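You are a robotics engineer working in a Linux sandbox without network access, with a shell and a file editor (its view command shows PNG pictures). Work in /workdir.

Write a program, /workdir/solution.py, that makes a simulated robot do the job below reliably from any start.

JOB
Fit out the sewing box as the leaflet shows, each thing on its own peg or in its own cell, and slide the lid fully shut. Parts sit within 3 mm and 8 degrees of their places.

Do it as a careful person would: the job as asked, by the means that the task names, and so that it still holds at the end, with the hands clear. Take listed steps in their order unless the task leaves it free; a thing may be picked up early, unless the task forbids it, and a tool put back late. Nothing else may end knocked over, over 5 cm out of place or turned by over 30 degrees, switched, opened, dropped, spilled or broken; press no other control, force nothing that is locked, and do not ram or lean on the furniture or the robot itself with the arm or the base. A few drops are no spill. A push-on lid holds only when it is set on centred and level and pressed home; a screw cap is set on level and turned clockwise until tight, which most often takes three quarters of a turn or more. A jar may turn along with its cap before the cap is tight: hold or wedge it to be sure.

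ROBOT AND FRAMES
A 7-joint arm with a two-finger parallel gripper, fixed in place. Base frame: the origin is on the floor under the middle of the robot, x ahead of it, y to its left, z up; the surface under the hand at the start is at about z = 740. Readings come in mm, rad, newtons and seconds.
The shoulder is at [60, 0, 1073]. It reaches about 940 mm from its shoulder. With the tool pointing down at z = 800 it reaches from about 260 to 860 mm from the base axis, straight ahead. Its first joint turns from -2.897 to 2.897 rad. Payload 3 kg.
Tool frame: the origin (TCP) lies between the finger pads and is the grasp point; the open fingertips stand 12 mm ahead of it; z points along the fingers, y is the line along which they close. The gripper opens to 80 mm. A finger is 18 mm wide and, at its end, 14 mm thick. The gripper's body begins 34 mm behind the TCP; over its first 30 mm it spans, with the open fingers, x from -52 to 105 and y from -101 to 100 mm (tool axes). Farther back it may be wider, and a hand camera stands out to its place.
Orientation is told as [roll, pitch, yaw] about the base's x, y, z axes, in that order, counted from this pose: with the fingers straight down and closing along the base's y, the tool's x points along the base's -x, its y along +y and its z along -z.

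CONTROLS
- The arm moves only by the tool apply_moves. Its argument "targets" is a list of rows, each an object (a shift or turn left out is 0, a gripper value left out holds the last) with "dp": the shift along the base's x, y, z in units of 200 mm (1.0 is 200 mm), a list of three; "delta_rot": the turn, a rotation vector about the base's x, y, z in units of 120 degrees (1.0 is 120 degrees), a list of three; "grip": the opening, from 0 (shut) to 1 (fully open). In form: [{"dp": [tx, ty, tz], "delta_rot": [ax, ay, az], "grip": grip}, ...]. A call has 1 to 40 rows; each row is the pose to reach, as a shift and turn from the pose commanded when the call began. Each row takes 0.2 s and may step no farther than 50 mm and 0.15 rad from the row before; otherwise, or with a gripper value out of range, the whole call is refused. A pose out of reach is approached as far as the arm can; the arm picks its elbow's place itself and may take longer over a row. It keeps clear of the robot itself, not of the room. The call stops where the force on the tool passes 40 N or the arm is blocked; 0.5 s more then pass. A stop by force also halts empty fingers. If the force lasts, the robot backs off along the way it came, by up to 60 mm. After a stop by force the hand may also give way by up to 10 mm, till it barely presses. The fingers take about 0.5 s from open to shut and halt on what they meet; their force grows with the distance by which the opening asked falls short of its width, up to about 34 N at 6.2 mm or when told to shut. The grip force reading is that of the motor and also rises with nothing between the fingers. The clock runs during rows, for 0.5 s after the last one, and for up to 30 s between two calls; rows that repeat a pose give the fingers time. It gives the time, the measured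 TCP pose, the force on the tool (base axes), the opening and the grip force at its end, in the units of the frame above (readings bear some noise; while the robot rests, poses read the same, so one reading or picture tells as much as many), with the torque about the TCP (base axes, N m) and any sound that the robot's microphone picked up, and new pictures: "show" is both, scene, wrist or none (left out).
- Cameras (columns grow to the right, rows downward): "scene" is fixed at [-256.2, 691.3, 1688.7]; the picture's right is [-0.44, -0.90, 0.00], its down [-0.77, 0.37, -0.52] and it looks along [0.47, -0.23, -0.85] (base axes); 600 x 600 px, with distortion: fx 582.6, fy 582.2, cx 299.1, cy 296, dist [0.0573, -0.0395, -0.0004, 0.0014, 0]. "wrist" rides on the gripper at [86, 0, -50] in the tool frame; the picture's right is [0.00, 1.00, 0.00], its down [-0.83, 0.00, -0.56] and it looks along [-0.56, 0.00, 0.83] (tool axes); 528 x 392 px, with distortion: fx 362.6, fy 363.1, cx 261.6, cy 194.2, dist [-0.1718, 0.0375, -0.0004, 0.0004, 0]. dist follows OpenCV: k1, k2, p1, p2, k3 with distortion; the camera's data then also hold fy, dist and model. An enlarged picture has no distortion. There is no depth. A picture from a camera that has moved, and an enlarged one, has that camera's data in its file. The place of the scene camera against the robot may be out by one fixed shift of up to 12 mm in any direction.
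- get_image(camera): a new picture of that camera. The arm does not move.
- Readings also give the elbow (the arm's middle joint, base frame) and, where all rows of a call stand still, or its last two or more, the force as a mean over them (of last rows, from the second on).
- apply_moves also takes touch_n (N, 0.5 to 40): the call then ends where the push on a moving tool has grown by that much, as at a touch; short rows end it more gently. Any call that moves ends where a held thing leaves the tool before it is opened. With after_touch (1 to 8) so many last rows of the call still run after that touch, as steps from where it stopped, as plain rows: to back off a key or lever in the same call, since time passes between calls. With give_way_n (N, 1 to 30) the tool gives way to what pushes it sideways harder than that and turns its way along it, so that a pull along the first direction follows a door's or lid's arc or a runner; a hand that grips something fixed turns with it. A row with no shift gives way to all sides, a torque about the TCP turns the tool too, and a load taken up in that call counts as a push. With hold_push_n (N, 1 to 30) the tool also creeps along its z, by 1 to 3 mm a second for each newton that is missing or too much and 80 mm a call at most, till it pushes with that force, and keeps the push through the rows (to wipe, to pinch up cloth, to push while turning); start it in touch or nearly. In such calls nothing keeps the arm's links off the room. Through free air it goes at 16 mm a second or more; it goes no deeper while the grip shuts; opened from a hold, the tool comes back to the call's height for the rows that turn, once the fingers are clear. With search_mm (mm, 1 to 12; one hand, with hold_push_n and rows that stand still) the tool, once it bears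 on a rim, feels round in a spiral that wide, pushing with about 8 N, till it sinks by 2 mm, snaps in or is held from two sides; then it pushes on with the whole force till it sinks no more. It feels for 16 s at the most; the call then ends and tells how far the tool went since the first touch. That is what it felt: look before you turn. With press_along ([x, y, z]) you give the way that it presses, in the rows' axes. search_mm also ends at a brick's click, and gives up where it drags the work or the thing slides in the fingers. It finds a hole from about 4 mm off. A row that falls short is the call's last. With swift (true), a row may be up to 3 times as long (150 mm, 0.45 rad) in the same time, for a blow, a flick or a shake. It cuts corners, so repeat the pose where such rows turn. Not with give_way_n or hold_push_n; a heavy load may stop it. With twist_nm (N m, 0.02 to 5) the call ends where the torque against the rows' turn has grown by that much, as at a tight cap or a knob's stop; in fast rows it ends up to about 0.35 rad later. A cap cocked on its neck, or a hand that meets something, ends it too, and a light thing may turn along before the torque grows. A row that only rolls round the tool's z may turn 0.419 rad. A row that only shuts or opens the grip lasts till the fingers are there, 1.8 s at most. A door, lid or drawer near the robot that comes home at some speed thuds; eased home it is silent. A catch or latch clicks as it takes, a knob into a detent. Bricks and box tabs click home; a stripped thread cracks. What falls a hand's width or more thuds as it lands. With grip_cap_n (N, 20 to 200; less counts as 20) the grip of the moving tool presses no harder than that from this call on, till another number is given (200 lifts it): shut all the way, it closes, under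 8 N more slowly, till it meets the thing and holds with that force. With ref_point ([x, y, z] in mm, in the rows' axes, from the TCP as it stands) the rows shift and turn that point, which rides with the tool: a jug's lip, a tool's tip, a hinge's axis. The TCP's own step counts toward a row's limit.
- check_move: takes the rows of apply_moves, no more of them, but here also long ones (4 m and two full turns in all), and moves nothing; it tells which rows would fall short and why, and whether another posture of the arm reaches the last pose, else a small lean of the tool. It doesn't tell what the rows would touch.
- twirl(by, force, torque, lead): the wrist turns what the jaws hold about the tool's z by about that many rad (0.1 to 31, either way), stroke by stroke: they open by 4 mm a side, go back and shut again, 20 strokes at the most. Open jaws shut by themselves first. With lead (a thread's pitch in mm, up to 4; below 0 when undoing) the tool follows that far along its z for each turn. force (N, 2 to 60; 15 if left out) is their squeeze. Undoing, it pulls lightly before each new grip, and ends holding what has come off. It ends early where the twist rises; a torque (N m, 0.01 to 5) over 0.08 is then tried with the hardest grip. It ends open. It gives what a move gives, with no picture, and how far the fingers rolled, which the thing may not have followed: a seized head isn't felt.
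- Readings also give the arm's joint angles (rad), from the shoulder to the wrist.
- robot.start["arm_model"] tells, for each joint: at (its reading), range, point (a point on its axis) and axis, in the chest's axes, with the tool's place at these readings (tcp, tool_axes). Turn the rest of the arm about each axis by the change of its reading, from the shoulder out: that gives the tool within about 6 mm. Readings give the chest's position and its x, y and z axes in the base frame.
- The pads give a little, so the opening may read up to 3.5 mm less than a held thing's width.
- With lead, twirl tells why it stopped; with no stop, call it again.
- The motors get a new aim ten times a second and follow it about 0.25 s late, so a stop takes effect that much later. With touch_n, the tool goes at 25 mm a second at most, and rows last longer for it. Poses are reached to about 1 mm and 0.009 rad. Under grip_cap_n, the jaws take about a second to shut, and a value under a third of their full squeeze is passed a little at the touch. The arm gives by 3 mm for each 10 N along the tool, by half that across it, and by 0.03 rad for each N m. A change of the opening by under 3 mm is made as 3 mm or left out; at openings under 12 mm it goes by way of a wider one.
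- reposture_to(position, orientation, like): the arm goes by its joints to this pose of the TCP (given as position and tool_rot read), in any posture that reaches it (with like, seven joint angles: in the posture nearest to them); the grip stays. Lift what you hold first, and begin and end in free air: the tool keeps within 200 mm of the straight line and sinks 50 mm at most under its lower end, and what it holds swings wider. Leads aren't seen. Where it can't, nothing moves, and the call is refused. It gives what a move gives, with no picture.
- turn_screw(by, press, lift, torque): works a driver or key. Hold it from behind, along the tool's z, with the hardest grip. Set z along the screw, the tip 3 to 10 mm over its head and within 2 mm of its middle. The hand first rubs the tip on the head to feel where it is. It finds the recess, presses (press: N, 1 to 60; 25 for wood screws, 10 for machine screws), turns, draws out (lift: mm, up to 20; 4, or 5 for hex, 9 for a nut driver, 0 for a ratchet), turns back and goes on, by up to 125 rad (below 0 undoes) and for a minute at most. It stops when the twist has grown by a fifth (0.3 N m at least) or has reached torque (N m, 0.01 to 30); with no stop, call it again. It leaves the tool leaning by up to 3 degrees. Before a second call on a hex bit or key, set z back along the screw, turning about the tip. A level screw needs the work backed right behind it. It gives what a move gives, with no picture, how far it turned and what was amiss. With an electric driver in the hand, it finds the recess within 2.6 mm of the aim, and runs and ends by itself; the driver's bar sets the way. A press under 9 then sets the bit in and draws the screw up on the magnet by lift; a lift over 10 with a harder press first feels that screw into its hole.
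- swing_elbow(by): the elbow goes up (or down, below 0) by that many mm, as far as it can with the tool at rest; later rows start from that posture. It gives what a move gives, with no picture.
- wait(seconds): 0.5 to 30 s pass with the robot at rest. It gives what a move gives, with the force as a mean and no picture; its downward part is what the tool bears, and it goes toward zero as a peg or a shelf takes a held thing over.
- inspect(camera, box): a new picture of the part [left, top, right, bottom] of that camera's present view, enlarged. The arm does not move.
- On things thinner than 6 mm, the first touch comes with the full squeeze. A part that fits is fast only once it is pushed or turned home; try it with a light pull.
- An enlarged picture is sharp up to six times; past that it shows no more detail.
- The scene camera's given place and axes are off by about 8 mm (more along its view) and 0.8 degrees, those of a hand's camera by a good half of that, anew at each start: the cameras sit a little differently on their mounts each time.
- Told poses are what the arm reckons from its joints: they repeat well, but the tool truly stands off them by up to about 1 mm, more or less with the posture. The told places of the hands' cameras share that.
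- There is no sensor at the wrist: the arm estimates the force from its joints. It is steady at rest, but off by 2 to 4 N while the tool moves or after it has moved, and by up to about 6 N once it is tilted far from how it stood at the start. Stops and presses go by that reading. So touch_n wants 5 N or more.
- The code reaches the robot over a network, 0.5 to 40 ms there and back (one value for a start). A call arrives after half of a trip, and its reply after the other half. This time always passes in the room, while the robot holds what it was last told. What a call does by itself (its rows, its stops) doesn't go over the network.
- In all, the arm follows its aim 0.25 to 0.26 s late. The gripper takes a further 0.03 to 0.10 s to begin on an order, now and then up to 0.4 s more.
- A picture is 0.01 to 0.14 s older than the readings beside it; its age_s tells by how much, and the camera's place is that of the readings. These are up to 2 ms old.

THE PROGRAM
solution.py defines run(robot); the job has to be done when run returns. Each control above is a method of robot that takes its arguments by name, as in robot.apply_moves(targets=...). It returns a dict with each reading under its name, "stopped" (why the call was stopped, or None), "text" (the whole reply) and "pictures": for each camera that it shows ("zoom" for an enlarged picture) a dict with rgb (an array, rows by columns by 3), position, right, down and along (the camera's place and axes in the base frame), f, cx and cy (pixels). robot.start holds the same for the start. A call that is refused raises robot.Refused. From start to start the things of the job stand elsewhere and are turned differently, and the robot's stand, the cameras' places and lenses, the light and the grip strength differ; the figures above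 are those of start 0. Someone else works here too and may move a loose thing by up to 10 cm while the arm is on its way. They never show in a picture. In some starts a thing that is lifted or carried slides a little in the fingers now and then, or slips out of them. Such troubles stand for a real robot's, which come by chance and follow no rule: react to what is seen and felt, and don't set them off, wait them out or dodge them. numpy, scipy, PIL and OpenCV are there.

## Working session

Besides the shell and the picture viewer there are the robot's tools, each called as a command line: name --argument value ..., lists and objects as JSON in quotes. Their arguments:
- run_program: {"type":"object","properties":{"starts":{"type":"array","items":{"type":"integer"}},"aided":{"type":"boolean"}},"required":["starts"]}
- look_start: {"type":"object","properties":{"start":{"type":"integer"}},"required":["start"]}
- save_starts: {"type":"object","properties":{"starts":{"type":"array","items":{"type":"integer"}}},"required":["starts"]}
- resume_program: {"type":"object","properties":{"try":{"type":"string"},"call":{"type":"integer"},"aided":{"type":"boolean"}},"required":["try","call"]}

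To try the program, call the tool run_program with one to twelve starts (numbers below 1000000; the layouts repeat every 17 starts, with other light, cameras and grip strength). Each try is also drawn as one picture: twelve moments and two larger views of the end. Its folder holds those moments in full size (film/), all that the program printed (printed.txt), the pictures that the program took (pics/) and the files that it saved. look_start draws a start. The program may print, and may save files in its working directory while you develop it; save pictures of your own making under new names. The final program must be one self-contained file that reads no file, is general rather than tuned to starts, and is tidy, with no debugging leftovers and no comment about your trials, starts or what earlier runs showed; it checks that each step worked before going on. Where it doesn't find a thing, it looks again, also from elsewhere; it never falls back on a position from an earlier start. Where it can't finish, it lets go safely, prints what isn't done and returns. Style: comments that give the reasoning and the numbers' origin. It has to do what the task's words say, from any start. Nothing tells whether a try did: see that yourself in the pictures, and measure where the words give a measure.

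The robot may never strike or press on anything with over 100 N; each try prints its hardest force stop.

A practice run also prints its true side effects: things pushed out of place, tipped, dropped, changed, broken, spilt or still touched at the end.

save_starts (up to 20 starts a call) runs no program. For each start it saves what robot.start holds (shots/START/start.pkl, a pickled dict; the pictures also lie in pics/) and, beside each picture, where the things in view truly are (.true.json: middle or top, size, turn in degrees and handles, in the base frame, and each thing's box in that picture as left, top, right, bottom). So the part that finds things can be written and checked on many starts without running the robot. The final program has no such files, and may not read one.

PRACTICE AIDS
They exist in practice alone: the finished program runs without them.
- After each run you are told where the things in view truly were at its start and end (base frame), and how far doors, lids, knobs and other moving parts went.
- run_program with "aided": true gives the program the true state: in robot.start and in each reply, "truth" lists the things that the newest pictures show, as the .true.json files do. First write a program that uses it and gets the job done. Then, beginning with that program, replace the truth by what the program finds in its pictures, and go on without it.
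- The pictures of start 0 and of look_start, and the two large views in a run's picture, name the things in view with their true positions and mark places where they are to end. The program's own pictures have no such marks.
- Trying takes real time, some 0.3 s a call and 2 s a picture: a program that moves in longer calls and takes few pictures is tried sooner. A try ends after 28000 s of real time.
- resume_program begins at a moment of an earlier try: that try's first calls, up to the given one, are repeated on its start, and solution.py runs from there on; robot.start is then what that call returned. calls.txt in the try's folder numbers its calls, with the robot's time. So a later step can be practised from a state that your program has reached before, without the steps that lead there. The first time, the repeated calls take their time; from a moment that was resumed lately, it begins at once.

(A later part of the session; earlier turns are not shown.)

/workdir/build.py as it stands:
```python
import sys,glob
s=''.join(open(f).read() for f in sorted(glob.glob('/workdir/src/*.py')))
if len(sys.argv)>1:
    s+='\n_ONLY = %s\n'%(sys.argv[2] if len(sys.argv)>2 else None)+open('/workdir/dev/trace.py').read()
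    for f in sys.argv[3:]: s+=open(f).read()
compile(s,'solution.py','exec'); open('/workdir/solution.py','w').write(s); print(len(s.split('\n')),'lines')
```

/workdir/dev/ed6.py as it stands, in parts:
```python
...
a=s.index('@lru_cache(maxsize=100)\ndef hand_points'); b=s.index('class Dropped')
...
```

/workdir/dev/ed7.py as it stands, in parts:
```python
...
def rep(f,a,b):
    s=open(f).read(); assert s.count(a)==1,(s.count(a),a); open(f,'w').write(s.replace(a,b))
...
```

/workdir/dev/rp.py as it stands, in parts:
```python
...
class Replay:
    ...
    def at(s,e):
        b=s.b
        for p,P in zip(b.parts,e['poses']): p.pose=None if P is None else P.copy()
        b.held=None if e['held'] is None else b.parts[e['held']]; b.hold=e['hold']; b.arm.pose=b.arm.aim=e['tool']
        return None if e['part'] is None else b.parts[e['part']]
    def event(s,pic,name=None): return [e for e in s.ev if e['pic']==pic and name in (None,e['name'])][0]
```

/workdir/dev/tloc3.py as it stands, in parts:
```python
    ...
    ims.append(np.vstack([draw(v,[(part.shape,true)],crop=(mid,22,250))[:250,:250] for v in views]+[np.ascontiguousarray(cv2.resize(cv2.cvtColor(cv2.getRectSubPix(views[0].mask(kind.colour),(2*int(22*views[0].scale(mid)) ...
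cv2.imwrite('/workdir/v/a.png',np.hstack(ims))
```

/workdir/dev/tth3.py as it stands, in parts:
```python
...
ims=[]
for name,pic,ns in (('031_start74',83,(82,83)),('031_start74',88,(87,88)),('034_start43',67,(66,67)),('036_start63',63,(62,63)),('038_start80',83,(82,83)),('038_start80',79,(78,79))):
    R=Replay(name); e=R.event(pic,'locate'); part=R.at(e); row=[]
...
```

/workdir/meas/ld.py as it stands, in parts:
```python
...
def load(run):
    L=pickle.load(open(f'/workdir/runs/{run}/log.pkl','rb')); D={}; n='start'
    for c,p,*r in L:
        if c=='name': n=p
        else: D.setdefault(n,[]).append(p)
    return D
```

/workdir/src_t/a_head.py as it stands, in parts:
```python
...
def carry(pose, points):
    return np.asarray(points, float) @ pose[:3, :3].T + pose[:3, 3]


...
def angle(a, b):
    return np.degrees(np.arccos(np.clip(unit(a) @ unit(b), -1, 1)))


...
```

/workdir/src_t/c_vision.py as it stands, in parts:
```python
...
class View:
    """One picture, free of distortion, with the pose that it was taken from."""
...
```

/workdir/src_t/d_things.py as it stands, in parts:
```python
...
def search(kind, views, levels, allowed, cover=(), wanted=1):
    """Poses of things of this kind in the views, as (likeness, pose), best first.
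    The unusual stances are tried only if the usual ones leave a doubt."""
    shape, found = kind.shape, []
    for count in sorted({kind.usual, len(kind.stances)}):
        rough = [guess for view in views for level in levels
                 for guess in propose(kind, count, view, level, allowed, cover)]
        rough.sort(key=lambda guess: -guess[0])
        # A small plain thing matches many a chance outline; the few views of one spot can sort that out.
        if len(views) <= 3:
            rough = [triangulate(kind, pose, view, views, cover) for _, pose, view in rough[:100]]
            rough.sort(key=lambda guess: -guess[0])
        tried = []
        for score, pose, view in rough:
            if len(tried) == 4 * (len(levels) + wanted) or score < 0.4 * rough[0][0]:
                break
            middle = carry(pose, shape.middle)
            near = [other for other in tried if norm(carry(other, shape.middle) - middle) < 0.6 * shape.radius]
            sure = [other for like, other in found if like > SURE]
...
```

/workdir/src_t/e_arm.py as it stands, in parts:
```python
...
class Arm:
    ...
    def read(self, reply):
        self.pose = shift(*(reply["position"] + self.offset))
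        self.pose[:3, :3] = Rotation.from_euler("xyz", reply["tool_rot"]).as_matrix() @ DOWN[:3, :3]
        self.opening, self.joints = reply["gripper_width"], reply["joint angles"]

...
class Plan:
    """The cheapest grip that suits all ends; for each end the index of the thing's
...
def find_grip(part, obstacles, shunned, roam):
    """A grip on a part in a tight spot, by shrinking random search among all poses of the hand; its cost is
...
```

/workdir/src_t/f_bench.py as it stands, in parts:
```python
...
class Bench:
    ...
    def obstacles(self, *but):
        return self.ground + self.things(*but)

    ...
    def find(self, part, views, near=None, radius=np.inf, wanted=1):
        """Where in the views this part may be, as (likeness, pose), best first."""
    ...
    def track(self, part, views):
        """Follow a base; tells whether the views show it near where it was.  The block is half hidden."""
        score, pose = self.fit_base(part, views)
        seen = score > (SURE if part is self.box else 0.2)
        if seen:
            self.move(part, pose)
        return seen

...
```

```bash
cd /workdir/dev && cat > ed25.py <<'E'
exec(open('ed7.py').read().split('rep(D,')[0])
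rep(D,'''        # A small plain thing matches many a chance outline; the few views of one spot can sort that out.
        if kind.is_round and len(views) <= 3:
''','''        # A plain thing matches many a chance outline; close views, all of one spot, can sort those out.
        if len(views) <= 3:
''')
E
python3 ed25.py; cat > t80c.py <<'E'
from rp import *
R=Replay('038_start80'); b=R.b
fs=[f for f in sorted(glob.glob('/workdir/runs/037_start80/pics/*wrist.png'),key=lambda f:int(f.split('/')[-1].split('_')[0])) if not f.split('/')[-1].startswith('000')]
print(len(fs), json.load(open(fs[5][:-3]+'json')))
ims=[cv2.putText(cv2.resize(cv2.imread(f),None,fx=.6,fy=.6),str(i+57),(5,20),0,.7,(0,255,0),2) for i,f in enumerate(fs[56:76])]
cv2.imwrite('/workdir/v/a.png',np.vstack([np.hstack(ims[i:i+5]) for i in range(0,20,5)]))
E
OMP_NUM_THREADS=1 timeout 500 python3 t80c.py
```

```text
125 {'position': [394.5, 548.3, 1096.4], 'right': [-0.7104, 0.7038, 0.0005], 'down': [0.6679, 0.6739, 0.3158], 'along': [0.2219, 0.2247, -0.9488], 'f': 362.6, 'cx': 261.6, 'cy': 194.2, 'fy': 363.1, 'dist': [-0.1718, 0.0375, -0.0004, 0.0004, 0], 'model': 'radial', 'age_s': 0.02}
```

View /workdir/v/a.png

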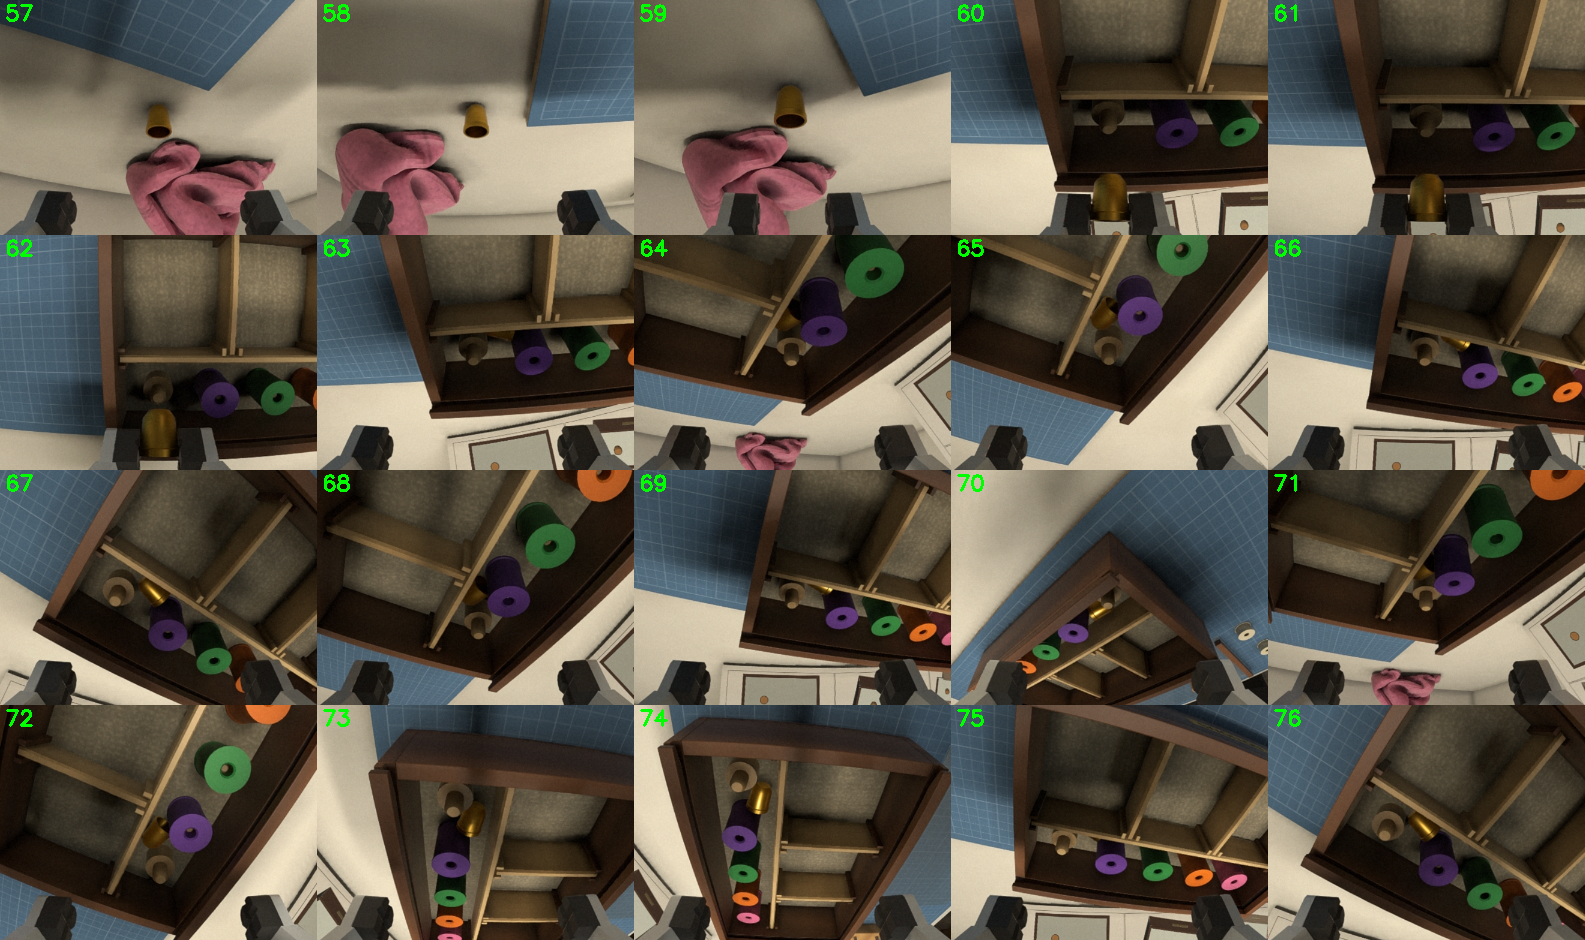

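```bash
cd /workdir/dev && grep -n "^def find_grip" -A75 ../src/e_arm.py | cut -d- -f2-; cat > t80d.py <<'E'
from rp import *
np.set_printoptions(suppress=True,precision=1,linewidth=200)
R=Replay('038_start80'); b=R.b; j=R.job
e=R.event(67,'seat'); part=R.at(e)
fs=[f for f in sorted(glob.glob('/workdir/runs/037_start80/pics/*wrist.png'),key=lambda f:int(f.split('/')[-1].split('_')[0])) if not f.split('/')[-1].startswith('000')]
def view(n):
    p=json.load(open(fs[n-1][:-3]+'json')); p={k:np.array(v) if isinstance(v,list) else v for k,v in p.items()}
    return View(dict(p,rgb=cv2.imread(fs[n-1])[:,:,::-1].copy()),b.camera,80)
views=[view(n) for n in (65,66,67)]
print(b.track(b.box,views))
found=b.find(part,views,part.middle,55)
for s,p in found[:3]: print(round(s,2),carry(p,part.shape.middle),angle(p[:3,2],Z))
part.pose=found[0][1]
def show(part):
    takes=j.takes(part); print(part.kind.name,'usual',Plan(takes).cost)
    for roam in (0,15):
        g,way=find_grip(part,b.obstacles(part),[],roam); print('  roam',roam,g.cost,g.width,way)
show(part)
for reel in j.steps[3:7]: show(reel)
j.steps[6].pose=None; show(part)
E
OMP_NUM_THREADS=1 timeout 500 python3 t80d.py
```

```text
283:def find_grip(part, obstacles, shunned, roam):
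    """A grip on a part in a tight spot, by shrinking random search among all poses of the hand; its cost is
    infinite if none fits.  The part may be thought dragged by about roam mm first.  Gives the grip and that way."""
    reach, skin = min(part.shape.radius, 30), carry(part.pose, part.shape.skin)
    least_gap = min(0, distance(obstacles, skin, 1).min()) - 0.5
    # A trial is the fingertips' place from the part's middle, the hand's heading, tilt and roll, and the way.
    sizes = np.array([reach / 2, reach / 2, reach / 2, 400, 22, 10, roam, roam])
    trials = RANDOM.normal(size=(16000, 8)) * sizes
    for shrink in 0.75 ** np.arange(8):
        tools = np.tile(shift(*part.middle), (len(trials), 1, 1))
        tools[:, :3, :3] = Rotation.from_euler("ZYX", trials[:, 3:6], degrees=True).as_matrix()
        tools[:, :3, 3] += trials[:, :3]
        tools = tools @ DOWN @ shift(z=-TIP)
        left, right, inside, costs = np.hstack([pads_on(part, some) for some in np.array_split(tools, 8)])
        tools[:, :3, 3] += tools[:, :3, 1] * (right - left)[:, None] / 2
        ways, moved, rooms = np.c_[trials[:, 6:], 0 * left], tools.copy(), 0 * left
        moved[:, :3, 3] += ways
        costs += strain(moved) + repeats(moved, shunned) + norm(ways, axis=1) / 5
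        for some in np.array_split(np.argsort(costs)[:min(4000, np.isfinite(costs).sum())], 8):
            if len(some):
                path = skin + np.linspace(0.25, 1, 4)[:, None, None, None] * ways[some, None]
                free = distance(obstacles, path, 1).min((0, 2)) > least_gap
                room = clearance(obstacles, moved[some], (left + right)[some] + PLAY, most=4)
                rooms[some] = np.where(free, room, -99)
        # Poses with too little room are kept in the search: the less they lack, the better.
        costs += np.where(rooms == 0, np.inf, np.minimum(crowding(rooms), 30) + 10 * np.maximum(0.4 - rooms, 0))
        best = np.argsort(costs)[:60]
        steps = RANDOM.normal(size=(12, len(best), 8)) * np.minimum(sizes, (4, 4, 4, 12, 12, 6, 4, 4)) * shrink
        trials = np.vstack([trials[best], *(trials[best] + steps * (RANDOM.random(steps.shape) < 0.6))])
    clear = (rooms[best] > 0.4) & (clearance([part], tools[best], (left + right)[best] + PLAY) > 0.3)
    i, cost = best[clear.argmax()], 0 if clear.any() else np.inf
    return Grip(inv(part.pose) @ tools[i], left[i] + right[i], cost + costs[i], 0.4 * inside[i]), ways[i]
True
0.34 [562.4 469.6 762.6] 90.00002365176894
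thimble usual inf
  roam 0 inf 23.29440514413059 [0. 0. 0.]
  roam 15 inf 20.135497690013786 [-2.2 -2.5  0. ]
pink reel usual inf
  roam 0 inf 25.4420592735163 [0. 0. 0.]
  roam 15 7.695254236597215 25.82265435477346 [ -4.6 -20.1   0. ]
orange reel usual 39.792232511562794
  roam 0 9.205557418315065 24.529677604141746 [0. 0. 0.]
  roam 15 11.325661183899072 26.059000838745177 [-1.1  5.6  0. ]
green reel usual inf
  roam 0 9.69641470718267 24.681812000639187 [0. 0. 0.]
  roam 15 10.161658953908095 25.709446135153037 [-4.5 -7.6  0. ]
purple reel usual 8.87403369971355
  roam 0 5.7885003637457535 25.902305258650195 [0. 0. 0.]
  roam 15 3.9314245285410694 24.221691228891274 [ 4.5 -1.   0. ]
thimble usual inf
  roam 0 inf 22.256850276558332 [0. 0. 0.]
  roam 15 inf 20.055791343184094 [-2.9 -1.8  0. ]
```

```bash
cd /workdir && rm -rf src_t && python3 build.py dev None && awk 'length>120 {print FILENAME": "FNR}' src/*.py
```

```text
2603 lines
```

run_program --starts '[80,84,89,90,91,92,93,94,95,96,97,101]' --aided true

```text
start 80: the program ran to its end; ended at 854 s after 434 calls; force stops 0; side effects: none; picture: runs/039_start80/film.png
truly, at the start (base frame, mm): walnut sewing box middle [496.0, 496.0, 778.0], turned -45.0 degrees; long divider middle [228.0, 758.0, 764.0], turned 177.0 degrees; short divider middle [292.0, 646.0, 772.0], turned 45.0 degrees; short divider middle [327.0, 610.0, 772.0], turned 45.0 degrees; pink silk reel middle [636.0, 333.0, 766.0], turned 134.0 degrees; orange silk reel middle [671.0, 436.0, 766.0], turned -87.0 degrees; green silk reel middle [587.0, 380.0, 766.0], turned -47.0 degrees; purple silk reel middle [787.0, 429.0, 757.0], turned -81.0 degrees; brass thimble middle [834.0, 271.0, 750.0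], turned 111.0 degrees; bobbin block middle [257.0, 541.0, 763.0], turned -47.0 degrees; cream bobbin middle [593.0, 124.0, 755.0], turned 151.0 degrees; cream bobbin middle [513.0, 303.0, 755.0], turned -3.0 degrees; cream bobbin middle [486.0, 172.0, 755.0], turned 88.0 degrees; cream bobbin middle [476.0, 252.0, 755.0], turned -19.0 degrees; red pincushion middle [131.0, 651.0, 765.0], turned 167.0 degrees; round tape measure middle [525.0, 99.0, 758.0], turned -126.0 degrees
truly, at the end (base frame, mm): walnut sewing box middle [496.0, 496.0, 778.0], turned -45.0 degrees; long divider middle [505.0, 505.0, 771.0], turned -45.0 degrees; short divider middle [451.0, 504.0, 771.0], turned 45.0 degrees; short divider middle [503.0, 451.0, 771.0], turned 45.0 degrees; pink silk reel middle [467.0, 586.0, 771.0], turned 44.0 degrees; orange silk reel middle [497.0, 556.0, 771.0], turned -132.0 degrees; green silk reel middle [526.0, 527.0, 771.0], turned -106.0 degrees; purple silk reel middle [556.0, 497.0, 771.0], turned -81.0 degrees; brass thimble middle [586.0, 467.0, 780.0], turned -36.0 degrees; bobbin block middle [476.0, 476.0, 768.0], turned 135.0 degrees; cream bobbin middle [500.0, 479.0, 778.0], turned -134.0 degrees; cream bobbin middle [473.0, 452.0, 778.0], turned -87.0 degrees; cream bobbin middle [478.0, 501.0, 778.0], turned 62.0 degrees; cream bobbin middle [452.0, 473.0, 778.0], turned -60.0 degrees; red pincushion middle [425.0, 529.0, 772.0], turned -156.0 degrees; round tape measure middle [529.0, 424.0, 763.0], turned -45.0 degrees
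Done: all parts are in place and the lid is shut.

start 84: the program ran to its end; ended at 1170 s after 542 calls; force stops 0; side effects: none; picture: runs/039_start84/film.png
truly, at the start (base frame, mm): walnut sewing box middle [528.0, 588.0, 778.0], turned -59.0 degrees; long divider middle [258.0, 750.0, 772.0], turned 45.0 degrees; short divider middle [292.0, 716.0, 772.0], turned 45.0 degrees; short divider middle [327.0, 681.0, 772.0], turned 45.0 degrees; pink silk reel middle [718.0, 521.0, 757.0], turned 114.0 degrees; orange silk reel middle [762.0, 476.0, 752.0], turned -45.0 degrees; green silk reel middle [642.0, 468.0, 766.0], turned -168.0 degrees; purple silk reel middle [788.0, 451.0, 752.0], turned 138.0 degrees; brass thimble middle [798.0, 365.0, 759.0], turned -85.0 degrees; bobbin block middle [245.0, 568.0, 763.0], turned 153.0 degrees; cream bobbin middle [466.0, 271.0, 755.0], turned -33.0 degrees; cream bobbin middle [561.0, 233.0, 755.0], turned 166.0 degrees; cream bobbin middle [415.0, 242.0, 749.0], turned 129.0 degrees; cream bobbin middle [503.0, 288.0, 755.0], turned -38.0 degrees; red pincushion middle [87.0, 801.0, 758.0], turned 142.0 degrees; round tape measure middle [588.0, 144.0, 757.0], turned -166.0 degrees
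truly, at the end (base frame, mm): walnut sewing box middle [527.0, 590.0, 778.0], turned -59.0 degrees; long divider middle [538.0, 597.0, 771.0], turned -59.0 degrees; short divider middle [485.0, 608.0, 771.0], turned 31.0 degrees; short divider middle [523.0, 545.0, 771.0], turned 31.0 degrees; pink silk reel middle [520.0, 685.0, 771.0], turned 160.0 degrees; orange silk reel middle [542.0, 649.0, 771.0], turned -35.0 degrees; green silk reel middle [564.0, 613.0, 771.0], turned -167.0 degrees; purple silk reel middle [586.0, 577.0, 771.0], turned 64.0 degrees; brass thimble middle [608.0, 541.0, 780.0], turned -98.0 degrees; bobbin block middle [504.0, 577.0, 768.0], turned 122.0 degrees; cream bobbin middle [479.0, 580.0, 778.0], turned -78.0 degrees; cream bobbin middle [511.0, 600.0, 778.0], turned -152.0 degrees; cream bobbin middle [496.0, 554.0, 778.0], turned -169.0 degrees; cream bobbin middle [528.0, 575.0, 778.0], turned 54.0 degrees; red pincushion middle [466.0, 641.0, 772.0], turned -146.0 degrees; round tape measure middle [543.0, 512.0, 763.0], turned -58.0 degrees
Done: all parts are in place and the lid is shut.

start 89: the program ran to its end; ended at 938 s after 457 calls; force stops 0; side effects: none; picture: runs/039_start89/film.png
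truly, at the start (base frame, mm): walnut sewing box middle [460.0, 460.0, 778.0], turned -45.0 degrees; long divider middle [223.0, 644.0, 772.0], turned 45.0 degrees; short divider middle [257.0, 610.0, 772.0], turned 45.0 degrees; short divider middle [292.0, 575.0, 772.0], turned 45.0 degrees; pink silk reel middle [586.0, 340.0, 766.0], turned 42.0 degrees; orange silk reel middle [666.0, 410.0, 757.0], turned -121.0 degrees; green silk reel middle [757.0, 330.0, 757.0], turned -98.0 degrees; purple silk reel middle [834.0, 349.0, 757.0], turned 65.0 degrees; brass thimble middle [750.0, 271.0, 759.0], turned -30.0 degrees; bobbin block middle [201.0, 486.0, 763.0], turned -91.0 degrees; cream bobbin middle [503.0, 289.0, 755.0], turned -111.0 degrees; cream bobbin middle [421.0, 170.0, 755.0], turned -162.0 degrees; cream bobbin middle [564.0, 103.0, 755.0], turned -159.0 degrees; cream bobbin middle [503.0, 19.0, 749.0], turned -51.0 degrees; red pincushion middle [84.0, 668.0, 758.0], turned -58.0 degrees; round tape measure middle [512.0, 137.0, 758.0], turned -109.0 degrees
truly, at the end (base frame, mm): walnut sewing box middle [461.0, 461.0, 778.0], turned -45.0 degrees; long divider middle [470.0, 470.0, 771.0], turned -45.0 degrees; short divider middle [468.0, 416.0, 771.0], turned 45.0 degrees; short divider middle [416.0, 468.0, 771.0], turned 45.0 degrees; pink silk reel middle [431.0, 551.0, 771.0], turned 163.0 degrees; orange silk reel middle [461.0, 521.0, 771.0], turned -136.0 degrees; green silk reel middle [491.0, 492.0, 771.0], turned -68.0 degrees; purple silk reel middle [521.0, 462.0, 771.0], turned 109.0 degrees; brass thimble middle [550.0, 432.0, 780.0], turned -90.0 degrees; bobbin block middle [442.0, 442.0, 768.0], turned 135.0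 degrees; cream bobbin middle [418.0, 439.0, 778.0], turned -128.0 degrees; cream bobbin middle [466.0, 444.0, 778.0], turned -87.0 degrees; cream bobbin middle [444.0, 466.0, 778.0], turned -23.0 degrees; cream bobbin middle [439.0, 417.0, 778.0], turned 52.0 degrees; red pincushion middle [388.0, 495.0, 772.0], turned -52.0 degrees; round tape measure middle [494.0, 389.0, 763.0], turned -44.0 degrees
Done: all parts are in place and the lid is shut.

start 90: the program ran to its end; ended at 956 s after 468 calls; force stops 0; side effects: none; picture: runs/039_start90/film.png
truly, at the start (base frame, mm): walnut sewing box middle [385.0, 606.0, 778.0], turned -53.0 degrees; long divider middle [117.0, 750.0, 772.0], turned 45.0 degrees; short divider middle [151.0, 716.0, 772.0], turned 45.0 degrees; short divider middle [186.0, 681.0, 772.0], turned 45.0 degrees; pink silk reel middle [633.0, 357.0, 766.0], turned 124.0 degrees; orange silk reel middle [599.0, 500.0, 752.0], turned 139.0 degrees; green silk reel middle [424.0, 426.0, 766.0], turned -123.0 degrees; purple silk reel middle [486.0, 407.0, 766.0], turned -97.0 degrees; brass thimble middle [688.0, 466.0, 750.0], turned 80.0 degrees; bobbin block middle [134.0, 579.0, 763.0], turned -126.0 degrees; cream bobbin middle [270.0, 272.0, 755.0], turned -120.0 degrees; cream bobbin middle [407.0, 376.0, 755.0], turned -18.0 degrees; cream bobbin middle [328.0, 226.0, 755.0], turned -127.0 degrees; cream bobbin middle [338.0, 337.0, 755.0], turned -65.0 degrees; red pincushion middle [10.0, 552.0, 767.0], turned -98.0 degrees; round tape measure middle [425.0, 250.0, 758.0], turned 148.0 degrees
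truly, at the end (base frame, mm): walnut sewing box middle [384.0, 607.0, 778.0], turned -54.0 degrees; long divider middle [394.0, 615.0, 771.0], turned -54.0 degrees; short divider middle [383.0, 561.0, 771.0], turned -143.0 degrees; short divider middle [340.0, 621.0, 771.0], turned 37.0 degrees; pink silk reel middle [369.0, 700.0, 771.0], turned 71.0 degrees; orange silk reel middle [394.0, 667.0, 771.0], turned -146.0 degrees; green silk reel middle [418.0, 633.0, 771.0], turned -162.0 degrees; purple silk reel middle [444.0, 599.0, 771.0], turned -136.0 degrees; brass thimble middle [469.0, 565.0, 780.0], turned 57.0 degrees; bobbin block middle [362.0, 591.0, 768.0], turned 126.0 degrees; cream bobbin middle [337.0, 592.0, 778.0], turned 175.0 degrees; cream bobbin middle [386.0, 589.0, 778.0], turned 34.0 degrees; cream bobbin middle [368.0, 615.0, 778.0], turned 148.0 degrees; cream bobbin middle [356.0, 567.0, 778.0], turned -166.0 degrees; red pincushion middle [318.0, 651.0, 772.0], turned 9.0 degrees; round tape measure middle [407.0, 531.0, 763.0], turned -53.0 degrees
Done: all parts are in place and the lid is shut.

start 91: the program ran to its end; ended at 1080 s after 527 calls; force stops 0; side effects: none; picture: runs/039_start91/film.png
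truly, at the start (base frame, mm): walnut sewing box middle [460.0, 531.0, 778.0], turned -45.0 degrees; long divider middle [175.0, 781.0, 752.0], turned 6.0 degrees; short divider middle [257.0, 681.0, 772.0], turned 45.0 degrees; short divider middle [292.0, 646.0, 772.0], turned 45.0 degrees; pink silk reel middle [735.0, 451.0, 757.0], turned -24.0 degrees; orange silk reel middle [545.0, 621.0, 757.0], turned -156.0 degrees; green silk reel middle [596.0, 582.0, 757.0], turned 91.0 degrees; purple silk reel middle [813.0, 456.0, 757.0], turned -83.0 degrees; brass thimble middle [773.0, 315.0, 748.0], turned -100.0 degrees; bobbin block middle [146.0, 462.0, 763.0], turned -134.0 degrees; cream bobbin middle [530.0, 132.0, 755.0], turned -101.0 degrees; cream bobbin middle [479.0, 214.0, 755.0], turned -133.0 degrees; cream bobbin middle [380.0, 243.0, 755.0], turned -43.0 degrees; cream bobbin middle [455.0, 129.0, 749.0], turned -40.0 degrees; red pincushion middle [17.0, 721.0, 758.0], turned 11.0 degrees; round tape measure middle [586.0, 152.0, 758.0], turned 131.0 degrees
truly, at the end (base frame, mm): walnut sewing box middle [459.0, 531.0, 778.0], turned -45.0 degrees; long divider middle [468.0, 541.0, 771.0], turned -45.0 degrees; short divider middle [414.0, 539.0, 771.0], turned 45.0 degrees; short divider middle [466.0, 486.0, 771.0], turned -135.0 degrees; pink silk reel middle [430.0, 622.0, 771.0], turned 36.0 degrees; orange silk reel middle [460.0, 592.0, 771.0], turned -142.0 degrees; green silk reel middle [490.0, 562.0, 771.0], turned 106.0 degrees; purple silk reel middle [519.0, 532.0, 771.0], turned 38.0 degrees; brass thimble middle [549.0, 502.0, 780.0], turned -43.0 degrees; bobbin block middle [440.0, 513.0, 768.0], turned 135.0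 degrees; cream bobbin middle [415.0, 510.0, 778.0], turned -113.0 degrees; cream bobbin middle [442.0, 537.0, 778.0], turned -177.0 degrees; cream bobbin middle [464.0, 515.0, 778.0], turned 32.0 degrees; cream bobbin middle [437.0, 488.0, 778.0], turned 40.0 degrees; red pincushion middle [387.0, 565.0, 772.0], turned 46.0 degrees; round tape measure middle [493.0, 459.0, 763.0], turned -44.0 degrees
Done: all parts are in place and the lid is shut.

start 92: the program ran to its end; ended at 916 s after 462 calls; force stops 0; side effects: none; picture: runs/039_start92/film.png
truly, at the start (base frame, mm): walnut sewing box middle [814.0, 121.0, 778.0], turned -93.0 degrees; long divider middle [785.0, 401.0, 766.0], turned -89.0 degrees; short divider middle [713.0, 400.0, 772.0], turned 0.0 degrees; short divider middle [713.0, 350.0, 772.0], turned 0.0 degrees; pink silk reel middle [900.0, -99.0, 757.0], turned 61.0 degrees; orange silk reel middle [800.0, -195.0, 766.0], turned -55.0 degrees; green silk reel middle [816.0, -56.0, 766.0], turned -139.0 degrees; purple silk reel middle [755.0, -71.0, 766.0], turned 156.0 degrees; brass thimble middle [862.0, -38.0, 750.0], turned 130.0 degrees; bobbin block middle [505.0, 357.0, 763.0], turned -14.0 degrees; cream bobbin middle [550.0, -218.0, 750.0], turned -154.0 degrees; cream bobbin middle [509.0, -93.0, 755.0], turned -137.0 degrees; cream bobbin middle [570.0, -102.0, 755.0], turned -87.0 degrees; cream bobbin middle [470.0, -3.0, 751.0], turned 39.0 degrees; red pincushion middle [645.0, 493.0, 767.0], turned -176.0 degrees; round tape measure middle [474.0, -153.0, 757.0], turned 168.0 degrees
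truly, at the end (base frame, mm): walnut sewing box middle [814.0, 124.0, 778.0], turned -93.0 degrees; long divider middle [826.0, 123.0, 771.0], turned -93.0 degrees; short divider middle [788.0, 162.0, 771.0], turned -2.0 degrees; short divider middle [784.0, 88.0, 771.0], turned 178.0 degrees; pink silk reel middle [860.0, 205.0, 771.0], turned 88.0 degrees; orange silk reel middle [859.0, 164.0, 771.0], turned -88.0 degrees; green silk reel middle [857.0, 122.0, 771.0], turned -111.0 degrees; purple silk reel middle [855.0, 80.0, 771.0], turned -169.0 degrees; brass thimble middle [853.0, 37.0, 780.0], turned -177.0 degrees; bobbin block middle [786.0, 125.0, 768.0], turned -92.0 degrees; cream bobbin middle [766.0, 110.0, 778.0], turned -83.0 degrees; cream bobbin middle [805.0, 140.0, 778.0], turned -155.0 degrees; cream bobbin middle [804.0, 109.0, 778.0], turned -45.0 degrees; cream bobbin middle [767.0, 142.0, 778.0], turned -18.0 degrees; red pincushion middle [790.0, 200.0, 772.0], turned -68.0 degrees; round tape measure middle [783.0, 50.0, 763.0], turned -92.0 degrees
Done: all parts are in place and the lid is shut.

start 93: the program ran to its end; ended at 1018 s after 503 calls; force stops 0; side effects: none; picture: runs/039_start93/film.png
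truly, at the start (base frame, mm): walnut sewing box middle [390.0, 602.0, 778.0], turned -45.0 degrees; long divider middle [243.0, 829.0, 766.0], turned -50.0 degrees; short divider middle [186.0, 752.0, 772.0], turned 45.0 degrees; short divider middle [221.0, 716.0, 772.0], turned 45.0 degrees; pink silk reel middle [606.0, 453.0, 766.0], turned 179.0 degrees; orange silk reel middle [556.0, 414.0, 766.0], turned -93.0 degrees; green silk reel middle [720.0, 388.0, 752.0], turned -135.0 degrees; purple silk reel middle [628.0, 547.0, 752.0], turned -42.0 degrees; brass thimble middle [719.0, 507.0, 750.0], turned -84.0 degrees; bobbin block middle [148.0, 605.0, 763.0], turned -108.0 degrees; cream bobbin middle [273.0, 323.0, 751.0], turned 131.0 degrees; cream bobbin middle [455.0, 453.0, 755.0], turned 93.0 degrees; cream bobbin middle [382.0, 365.0, 755.0], turned 58.0 degrees; cream bobbin middle [324.0, 259.0, 749.0], turned -36.0 degrees; red pincushion middle [17.0, 758.0, 764.0], turned 74.0 degrees; round tape measure middle [430.0, 337.0, 758.0], turned -34.0 degrees
truly, at the end (base frame, mm): walnut sewing box middle [389.0, 602.0, 778.0], turned -45.0 degrees; long divider middle [399.0, 611.0, 771.0], turned -45.0 degrees; short divider middle [397.0, 557.0, 771.0], turned 45.0 degrees; short divider middle [344.0, 609.0, 771.0], turned 45.0 degrees; pink silk reel middle [360.0, 692.0, 771.0], turned 104.0 degrees; orange silk reel middle [391.0, 662.0, 771.0], turned 145.0 degrees; green silk reel middle [420.0, 632.0, 771.0], turned 177.0 degrees; purple silk reel middle [450.0, 602.0, 771.0], turned -116.0 degrees; brass thimble middle [480.0, 573.0, 780.0], turned -99.0 degrees; bobbin block middle [370.0, 582.0, 768.0], turned 135.0 degrees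; cream bobbin middle [346.0, 579.0, 778.0], turned -113.0 degrees; cream bobbin middle [373.0, 606.0, 778.0], turned 64.0 degrees; cream bobbin middle [395.0, 584.0, 778.0], turned 116.0 degrees; cream bobbin middle [368.0, 557.0, 778.0], turned -130.0 degrees; red pincushion middle [318.0, 635.0, 772.0], turned 135.0 degrees; round tape measure middle [423.0, 529.0, 763.0], turned -44.0 degrees
Done: all parts are in place and the lid is shut.

start 94: the program ran to its end; ended at 1196 s after 608 calls; force stops 0; side effects: none; picture: runs/039_start94/film.png
truly, at the start (base frame, mm): walnut sewing box middle [460.0, 531.0, 778.0], turned -45.0 degrees; long divider middle [157.0, 780.0, 757.0], turned -123.0 degrees; short divider middle [257.0, 681.0, 772.0], turned 45.0 degrees; short divider middle [292.0, 646.0, 772.0], turned 45.0 degrees; pink silk reel middle [754.0, 344.0, 766.0], turned 14.0 degrees; orange silk reel middle [561.0, 368.0, 766.0], turned -146.0 degrees; green silk reel middle [780.0, 412.0, 757.0], turned -48.0 degrees; purple silk reel middle [731.0, 439.0, 757.0], turned 109.0 degrees; brass thimble middle [612.0, 419.0, 759.0], turned -15.0 degrees; bobbin block middle [220.0, 535.0, 763.0], turned -29.0 degrees; cream bobbin middle [462.0, 240.0, 755.0], turned -38.0 degrees; cream bobbin middle [429.0, 162.0, 746.0], turned 28.0 degrees; cream bobbin middle [536.0, 331.0, 755.0], turned 81.0 degrees; cream bobbin middle [530.0, 75.0, 746.0], turned 162.0 degrees; red pincushion middle [-3.0, 688.0, 758.0], turned -54.0 degrees; round tape measure middle [384.0, 227.0, 758.0], turned 133.0 degrees
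truly, at the end (base frame, mm): walnut sewing box middle [460.0, 532.0, 778.0], turned -45.0 degrees; long divider middle [469.0, 541.0, 771.0], turned -45.0 degrees; short divider middle [415.0, 539.0, 771.0], turned 45.0 degrees; short divider middle [467.0, 487.0, 771.0], turned 45.0 degrees; pink silk reel middle [431.0, 622.0, 771.0], turned 124.0 degrees; orange silk reel middle [461.0, 592.0, 771.0], turned 155.0 degrees; green silk reel middle [491.0, 562.0, 771.0], turned -3.0 degrees; purple silk reel middle [520.0, 533.0, 771.0], turned 138.0 degrees; brass thimble middle [550.0, 503.0, 780.0], turned -90.0 degrees; bobbin block middle [440.0, 512.0, 768.0], turned -45.0 degrees; cream bobbin middle [443.0, 536.0, 778.0], turned -56.0 degrees; cream bobbin middle [416.0, 509.0, 778.0], turned -22.0 degrees; cream bobbin middle [438.0, 487.0, 778.0], turned -6.0 degrees; cream bobbin middle [465.0, 514.0, 778.0], turned -138.0 degrees; red pincushion middle [388.0, 565.0, 772.0], turned 161.0 degrees; round tape measure middle [493.0, 460.0, 763.0], turned -45.0 degrees
Done: all parts are in place and the lid is shut.

start 95: the program ran to its end; ended at 1010 s after 481 calls; force stops 0; side effects: none; picture: runs/039_start95/film.png
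truly, at the start (base frame, mm): walnut sewing box middle [460.0, 531.0, 778.0], turned -45.0 degrees; long divider middle [226.0, 795.0, 766.0], turned 25.0 degrees; short divider middle [257.0, 681.0, 772.0], turned 45.0 degrees; short divider middle [292.0, 646.0, 772.0], turned 45.0 degrees; pink silk reel middle [729.0, 387.0, 766.0], turned -77.0 degrees; orange silk reel middle [712.0, 449.0, 752.0], turned -53.0 degrees; green silk reel middle [637.0, 377.0, 766.0], turned 162.0 degrees; purple silk reel middle [779.0, 457.0, 757.0], turned -176.0 degrees; brass thimble middle [662.0, 462.0, 759.0], turned -45.0 degrees; bobbin block middle [217.0, 592.0, 763.0], turned -140.0 degrees; cream bobbin middle [442.0, 153.0, 751.0], turned 157.0 degrees; cream bobbin middle [542.0, 334.0, 755.0], turned -50.0 degrees; cream bobbin middle [490.0, 182.0, 755.0], turned 154.0 degrees; cream bobbin middle [509.0, 99.0, 755.0], turned 124.0 degrees; red pincushion middle [69.0, 626.0, 767.0], turned -166.0 degrees; round tape measure middle [448.0, 238.0, 758.0], turned -94.0 degrees
truly, at the end (base frame, mm): walnut sewing box middle [460.0, 532.0, 778.0], turned -45.0 degrees; long divider middle [469.0, 541.0, 771.0], turned -45.0 degrees; short divider middle [415.0, 539.0, 771.0], turned -135.0 degrees; short divider middle [467.0, 487.0, 771.0], turned 45.0 degrees; pink silk reel middle [431.0, 621.0, 771.0], turned -61.0 degrees; orange silk reel middle [461.0, 592.0, 771.0], turned 42.0 degrees; green silk reel middle [491.0, 562.0, 771.0], turned 147.0 degrees; purple silk reel middle [520.0, 533.0, 771.0], turned -146.0 degrees; brass thimble middle [549.0, 502.0, 780.0], turned -166.0 degrees; bobbin block middle [440.0, 512.0, 768.0], turned 134.0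 degrees; cream bobbin middle [437.0, 487.0, 778.0], turned -71.0 degrees; cream bobbin middle [443.0, 536.0, 778.0], turned -41.0 degrees; cream bobbin middle [465.0, 514.0, 778.0], turned 169.0 degrees; cream bobbin middle [416.0, 510.0, 778.0], turned 127.0 degrees; red pincushion middle [388.0, 565.0, 772.0], turned 139.0 degrees; round tape measure middle [494.0, 460.0, 763.0], turned -45.0 degrees
Done: all parts are in place and the lid is shut.

start 96: the program ran to its end; ended at 963 s after 488 calls; force stops 0; side effects: none; picture: runs/039_start96/film.png
truly, at the start (base frame, mm): walnut sewing box middle [390.0, 611.0, 778.0], turned -45.0 degrees; long divider middle [152.0, 794.0, 772.0], turned 45.0 degrees; short divider middle [186.0, 760.0, 772.0], turned 45.0 degrees; short divider middle [222.0, 725.0, 772.0], turned 45.0 degrees; pink silk reel middle [575.0, 556.0, 766.0], turned 80.0 degrees; orange silk reel middle [743.0, 437.0, 752.0], turned 127.0 degrees; green silk reel middle [555.0, 493.0, 766.0], turned -168.0 degrees; purple silk reel middle [523.0, 657.0, 752.0], turned -51.0 degrees; brass thimble middle [623.0, 509.0, 759.0], turned -54.0 degrees; bobbin block middle [142.0, 602.0, 763.0], turned -80.0 degrees; cream bobbin middle [513.0, 382.0, 755.0], turned 141.0 degrees; cream bobbin middle [367.0, 344.0, 755.0], turned -91.0 degrees; cream bobbin middle [423.0, 225.0, 755.0], turned 126.0 degrees; cream bobbin middle [243.0, 348.0, 746.0], turned -15.0 degrees; red pincushion middle [26.0, 783.0, 763.0], turned -102.0 degrees; round tape measure middle [478.0, 171.0, 755.0], turned -89.0 degrees
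truly, at the end (base frame, mm): walnut sewing box middle [390.0, 614.0, 778.0], turned -45.0 degrees; long divider middle [398.0, 622.0, 771.0], turned -45.0 degrees; short divider middle [397.0, 568.0, 771.0], turned 45.0 degrees; short divider middle [344.0, 620.0, 771.0], turned 45.0 degrees; pink silk reel middle [361.0, 704.0, 771.0], turned 80.0 degrees; orange silk reel middle [390.0, 674.0, 771.0], turned 48.0 degrees; green silk reel middle [420.0, 644.0, 771.0], turned 177.0 degrees; purple silk reel middle [450.0, 614.0, 771.0], turned -75.0 degrees; brass thimble middle [480.0, 585.0, 780.0], turned -54.0 degrees; bobbin block middle [371.0, 595.0, 768.0], turned 135.0 degrees; cream bobbin middle [373.0, 619.0, 778.0], turned -112.0 degrees; cream bobbin middle [346.0, 593.0, 778.0], turned -146.0 degrees; cream bobbin middle [395.0, 597.0, 778.0], turned -173.0 degrees; cream bobbin middle [368.0, 571.0, 778.0], turned -30.0 degrees; red pincushion middle [318.0, 647.0, 772.0], turned -19.0 degrees; round tape measure middle [424.0, 541.0, 763.0], turned -44.0 degrees
Done: all parts are in place and the lid is shut.

start 97: the program ran to its end; ended at 1059 s after 505 calls; force stops 0; side effects: none; picture: runs/039_start97/film.png
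truly, at the start (base frame, mm): walnut sewing box middle [496.0, 496.0, 778.0], turned -45.0 degrees; long divider middle [228.0, 758.0, 764.0], turned 177.0 degrees; short divider middle [292.0, 646.0, 772.0], turned 45.0 degrees; short divider middle [327.0, 610.0, 772.0], turned 45.0 degrees; pink silk reel middle [636.0, 333.0, 766.0], turned 134.0 degrees; orange silk reel middle [671.0, 436.0, 766.0], turned -87.0 degrees; green silk reel middle [587.0, 380.0, 766.0], turned -47.0 degrees; purple silk reel middle [787.0, 429.0, 757.0], turned -81.0 degrees; brass thimble middle [834.0, 271.0, 750.0], turned 111.0 degrees; bobbin block middle [257.0, 541.0, 763.0], turned -47.0 degrees; cream bobbin middle [593.0, 124.0, 755.0], turned 151.0 degrees; cream bobbin middle [513.0, 303.0, 755.0], turned -3.0 degrees; cream bobbin middle [486.0, 172.0, 755.0], turned 88.0 degrees; cream bobbin middle [476.0, 252.0, 755.0], turned -19.0 degrees; red pincushion middle [131.0, 651.0, 765.0], turned 167.0 degrees; round tape measure middle [525.0, 99.0, 758.0], turned -126.0 degrees
truly, at the end (base frame, mm): walnut sewing box middle [494.0, 497.0, 778.0], turned -45.0 degrees; long divider middle [503.0, 507.0, 771.0], turned 135.0 degrees; short divider middle [449.0, 504.0, 771.0], turned -135.0 degrees; short divider middle [502.0, 452.0, 771.0], turned 46.0 degrees; pink silk reel middle [464.0, 587.0, 771.0], turned 59.0 degrees; orange silk reel middle [495.0, 558.0, 771.0], turned -130.0 degrees; green silk reel middle [525.0, 528.0, 771.0], turned -136.0 degrees; purple silk reel middle [555.0, 499.0, 771.0], turned -81.0 degrees; brass thimble middle [584.0, 469.0, 780.0], turned 64.0 degrees; bobbin block middle [474.0, 478.0, 768.0], turned 135.0 degrees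; cream bobbin middle [472.0, 454.0, 778.0], turned 94.0 degrees; cream bobbin middle [449.0, 475.0, 778.0], turned -53.0 degrees; cream bobbin middle [476.0, 503.0, 778.0], turned 70.0 degrees; cream bobbin middle [498.0, 481.0, 778.0], turned 42.0 degrees; red pincushion middle [422.0, 531.0, 772.0], turned -126.0 degrees; round tape measure middle [528.0, 426.0, 763.0], turned -44.0 degrees
Done: all parts are in place and the lid is shut.

start 101: the program ran to its end; ended at 1046 s after 521 calls; force stops 0; side effects: none; picture: runs/039_start101/film.png
truly, at the start (base frame, mm): walnut sewing box middle [528.0, 588.0, 778.0], turned -59.0 degrees; long divider middle [258.0, 750.0, 772.0], turned 45.0 degrees; short divider middle [292.0, 716.0, 772.0], turned 45.0 degrees; short divider middle [327.0, 681.0, 772.0], turned 45.0 degrees; pink silk reel middle [718.0, 521.0, 757.0], turned 114.0 degrees; orange silk reel middle [762.0, 476.0, 752.0], turned -45.0 degrees; green silk reel middle [642.0, 468.0, 766.0], turned -168.0 degrees; purple silk reel middle [788.0, 451.0, 752.0], turned 138.0 degrees; brass thimble middle [798.0, 365.0, 759.0], turned -85.0 degrees; bobbin block middle [245.0, 568.0, 763.0], turned 153.0 degrees; cream bobbin middle [466.0, 271.0, 755.0], turned -33.0 degrees; cream bobbin middle [561.0, 233.0, 755.0], turned 166.0 degrees; cream bobbin middle [415.0, 242.0, 749.0], turned 129.0 degrees; cream bobbin middle [503.0, 288.0, 755.0], turned -38.0 degrees; red pincushion middle [87.0, 801.0, 758.0], turned 142.0 degrees; round tape measure middle [588.0, 144.0, 757.0], turned -166.0 degrees
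truly, at the end (base frame, mm): walnut sewing box middle [527.0, 589.0, 778.0], turned -59.0 degrees; long divider middle [537.0, 596.0, 771.0], turned -59.0 degrees; short divider middle [522.0, 543.0, 771.0], turned 31.0 degrees; short divider middle [484.0, 607.0, 771.0], turned 31.0 degrees; pink silk reel middle [520.0, 684.0, 771.0], turned 160.0 degrees; orange silk reel middle [542.0, 647.0, 771.0], turned 113.0 degrees; green silk reel middle [564.0, 612.0, 771.0], turned 118.0 degrees; purple silk reel middle [586.0, 576.0, 771.0], turned -143.0 degrees; brass thimble middle [607.0, 540.0, 780.0], turned -100.0 degrees; bobbin block middle [503.0, 574.0, 768.0], turned 121.0 degrees; cream bobbin middle [527.0, 571.0, 778.0], turned 42.0 degrees; cream bobbin middle [511.0, 597.0, 778.0], turned 93.0 degrees; cream bobbin middle [494.0, 551.0, 778.0], turned 161.0 degrees; cream bobbin middle [478.0, 578.0, 778.0], turned -97.0 degrees; red pincushion middle [464.0, 639.0, 772.0], turned -147.0 degrees; round tape measure middle [543.0, 512.0, 763.0], turned -58.0 degrees
Done: all parts are in place and the lid is shut.
```

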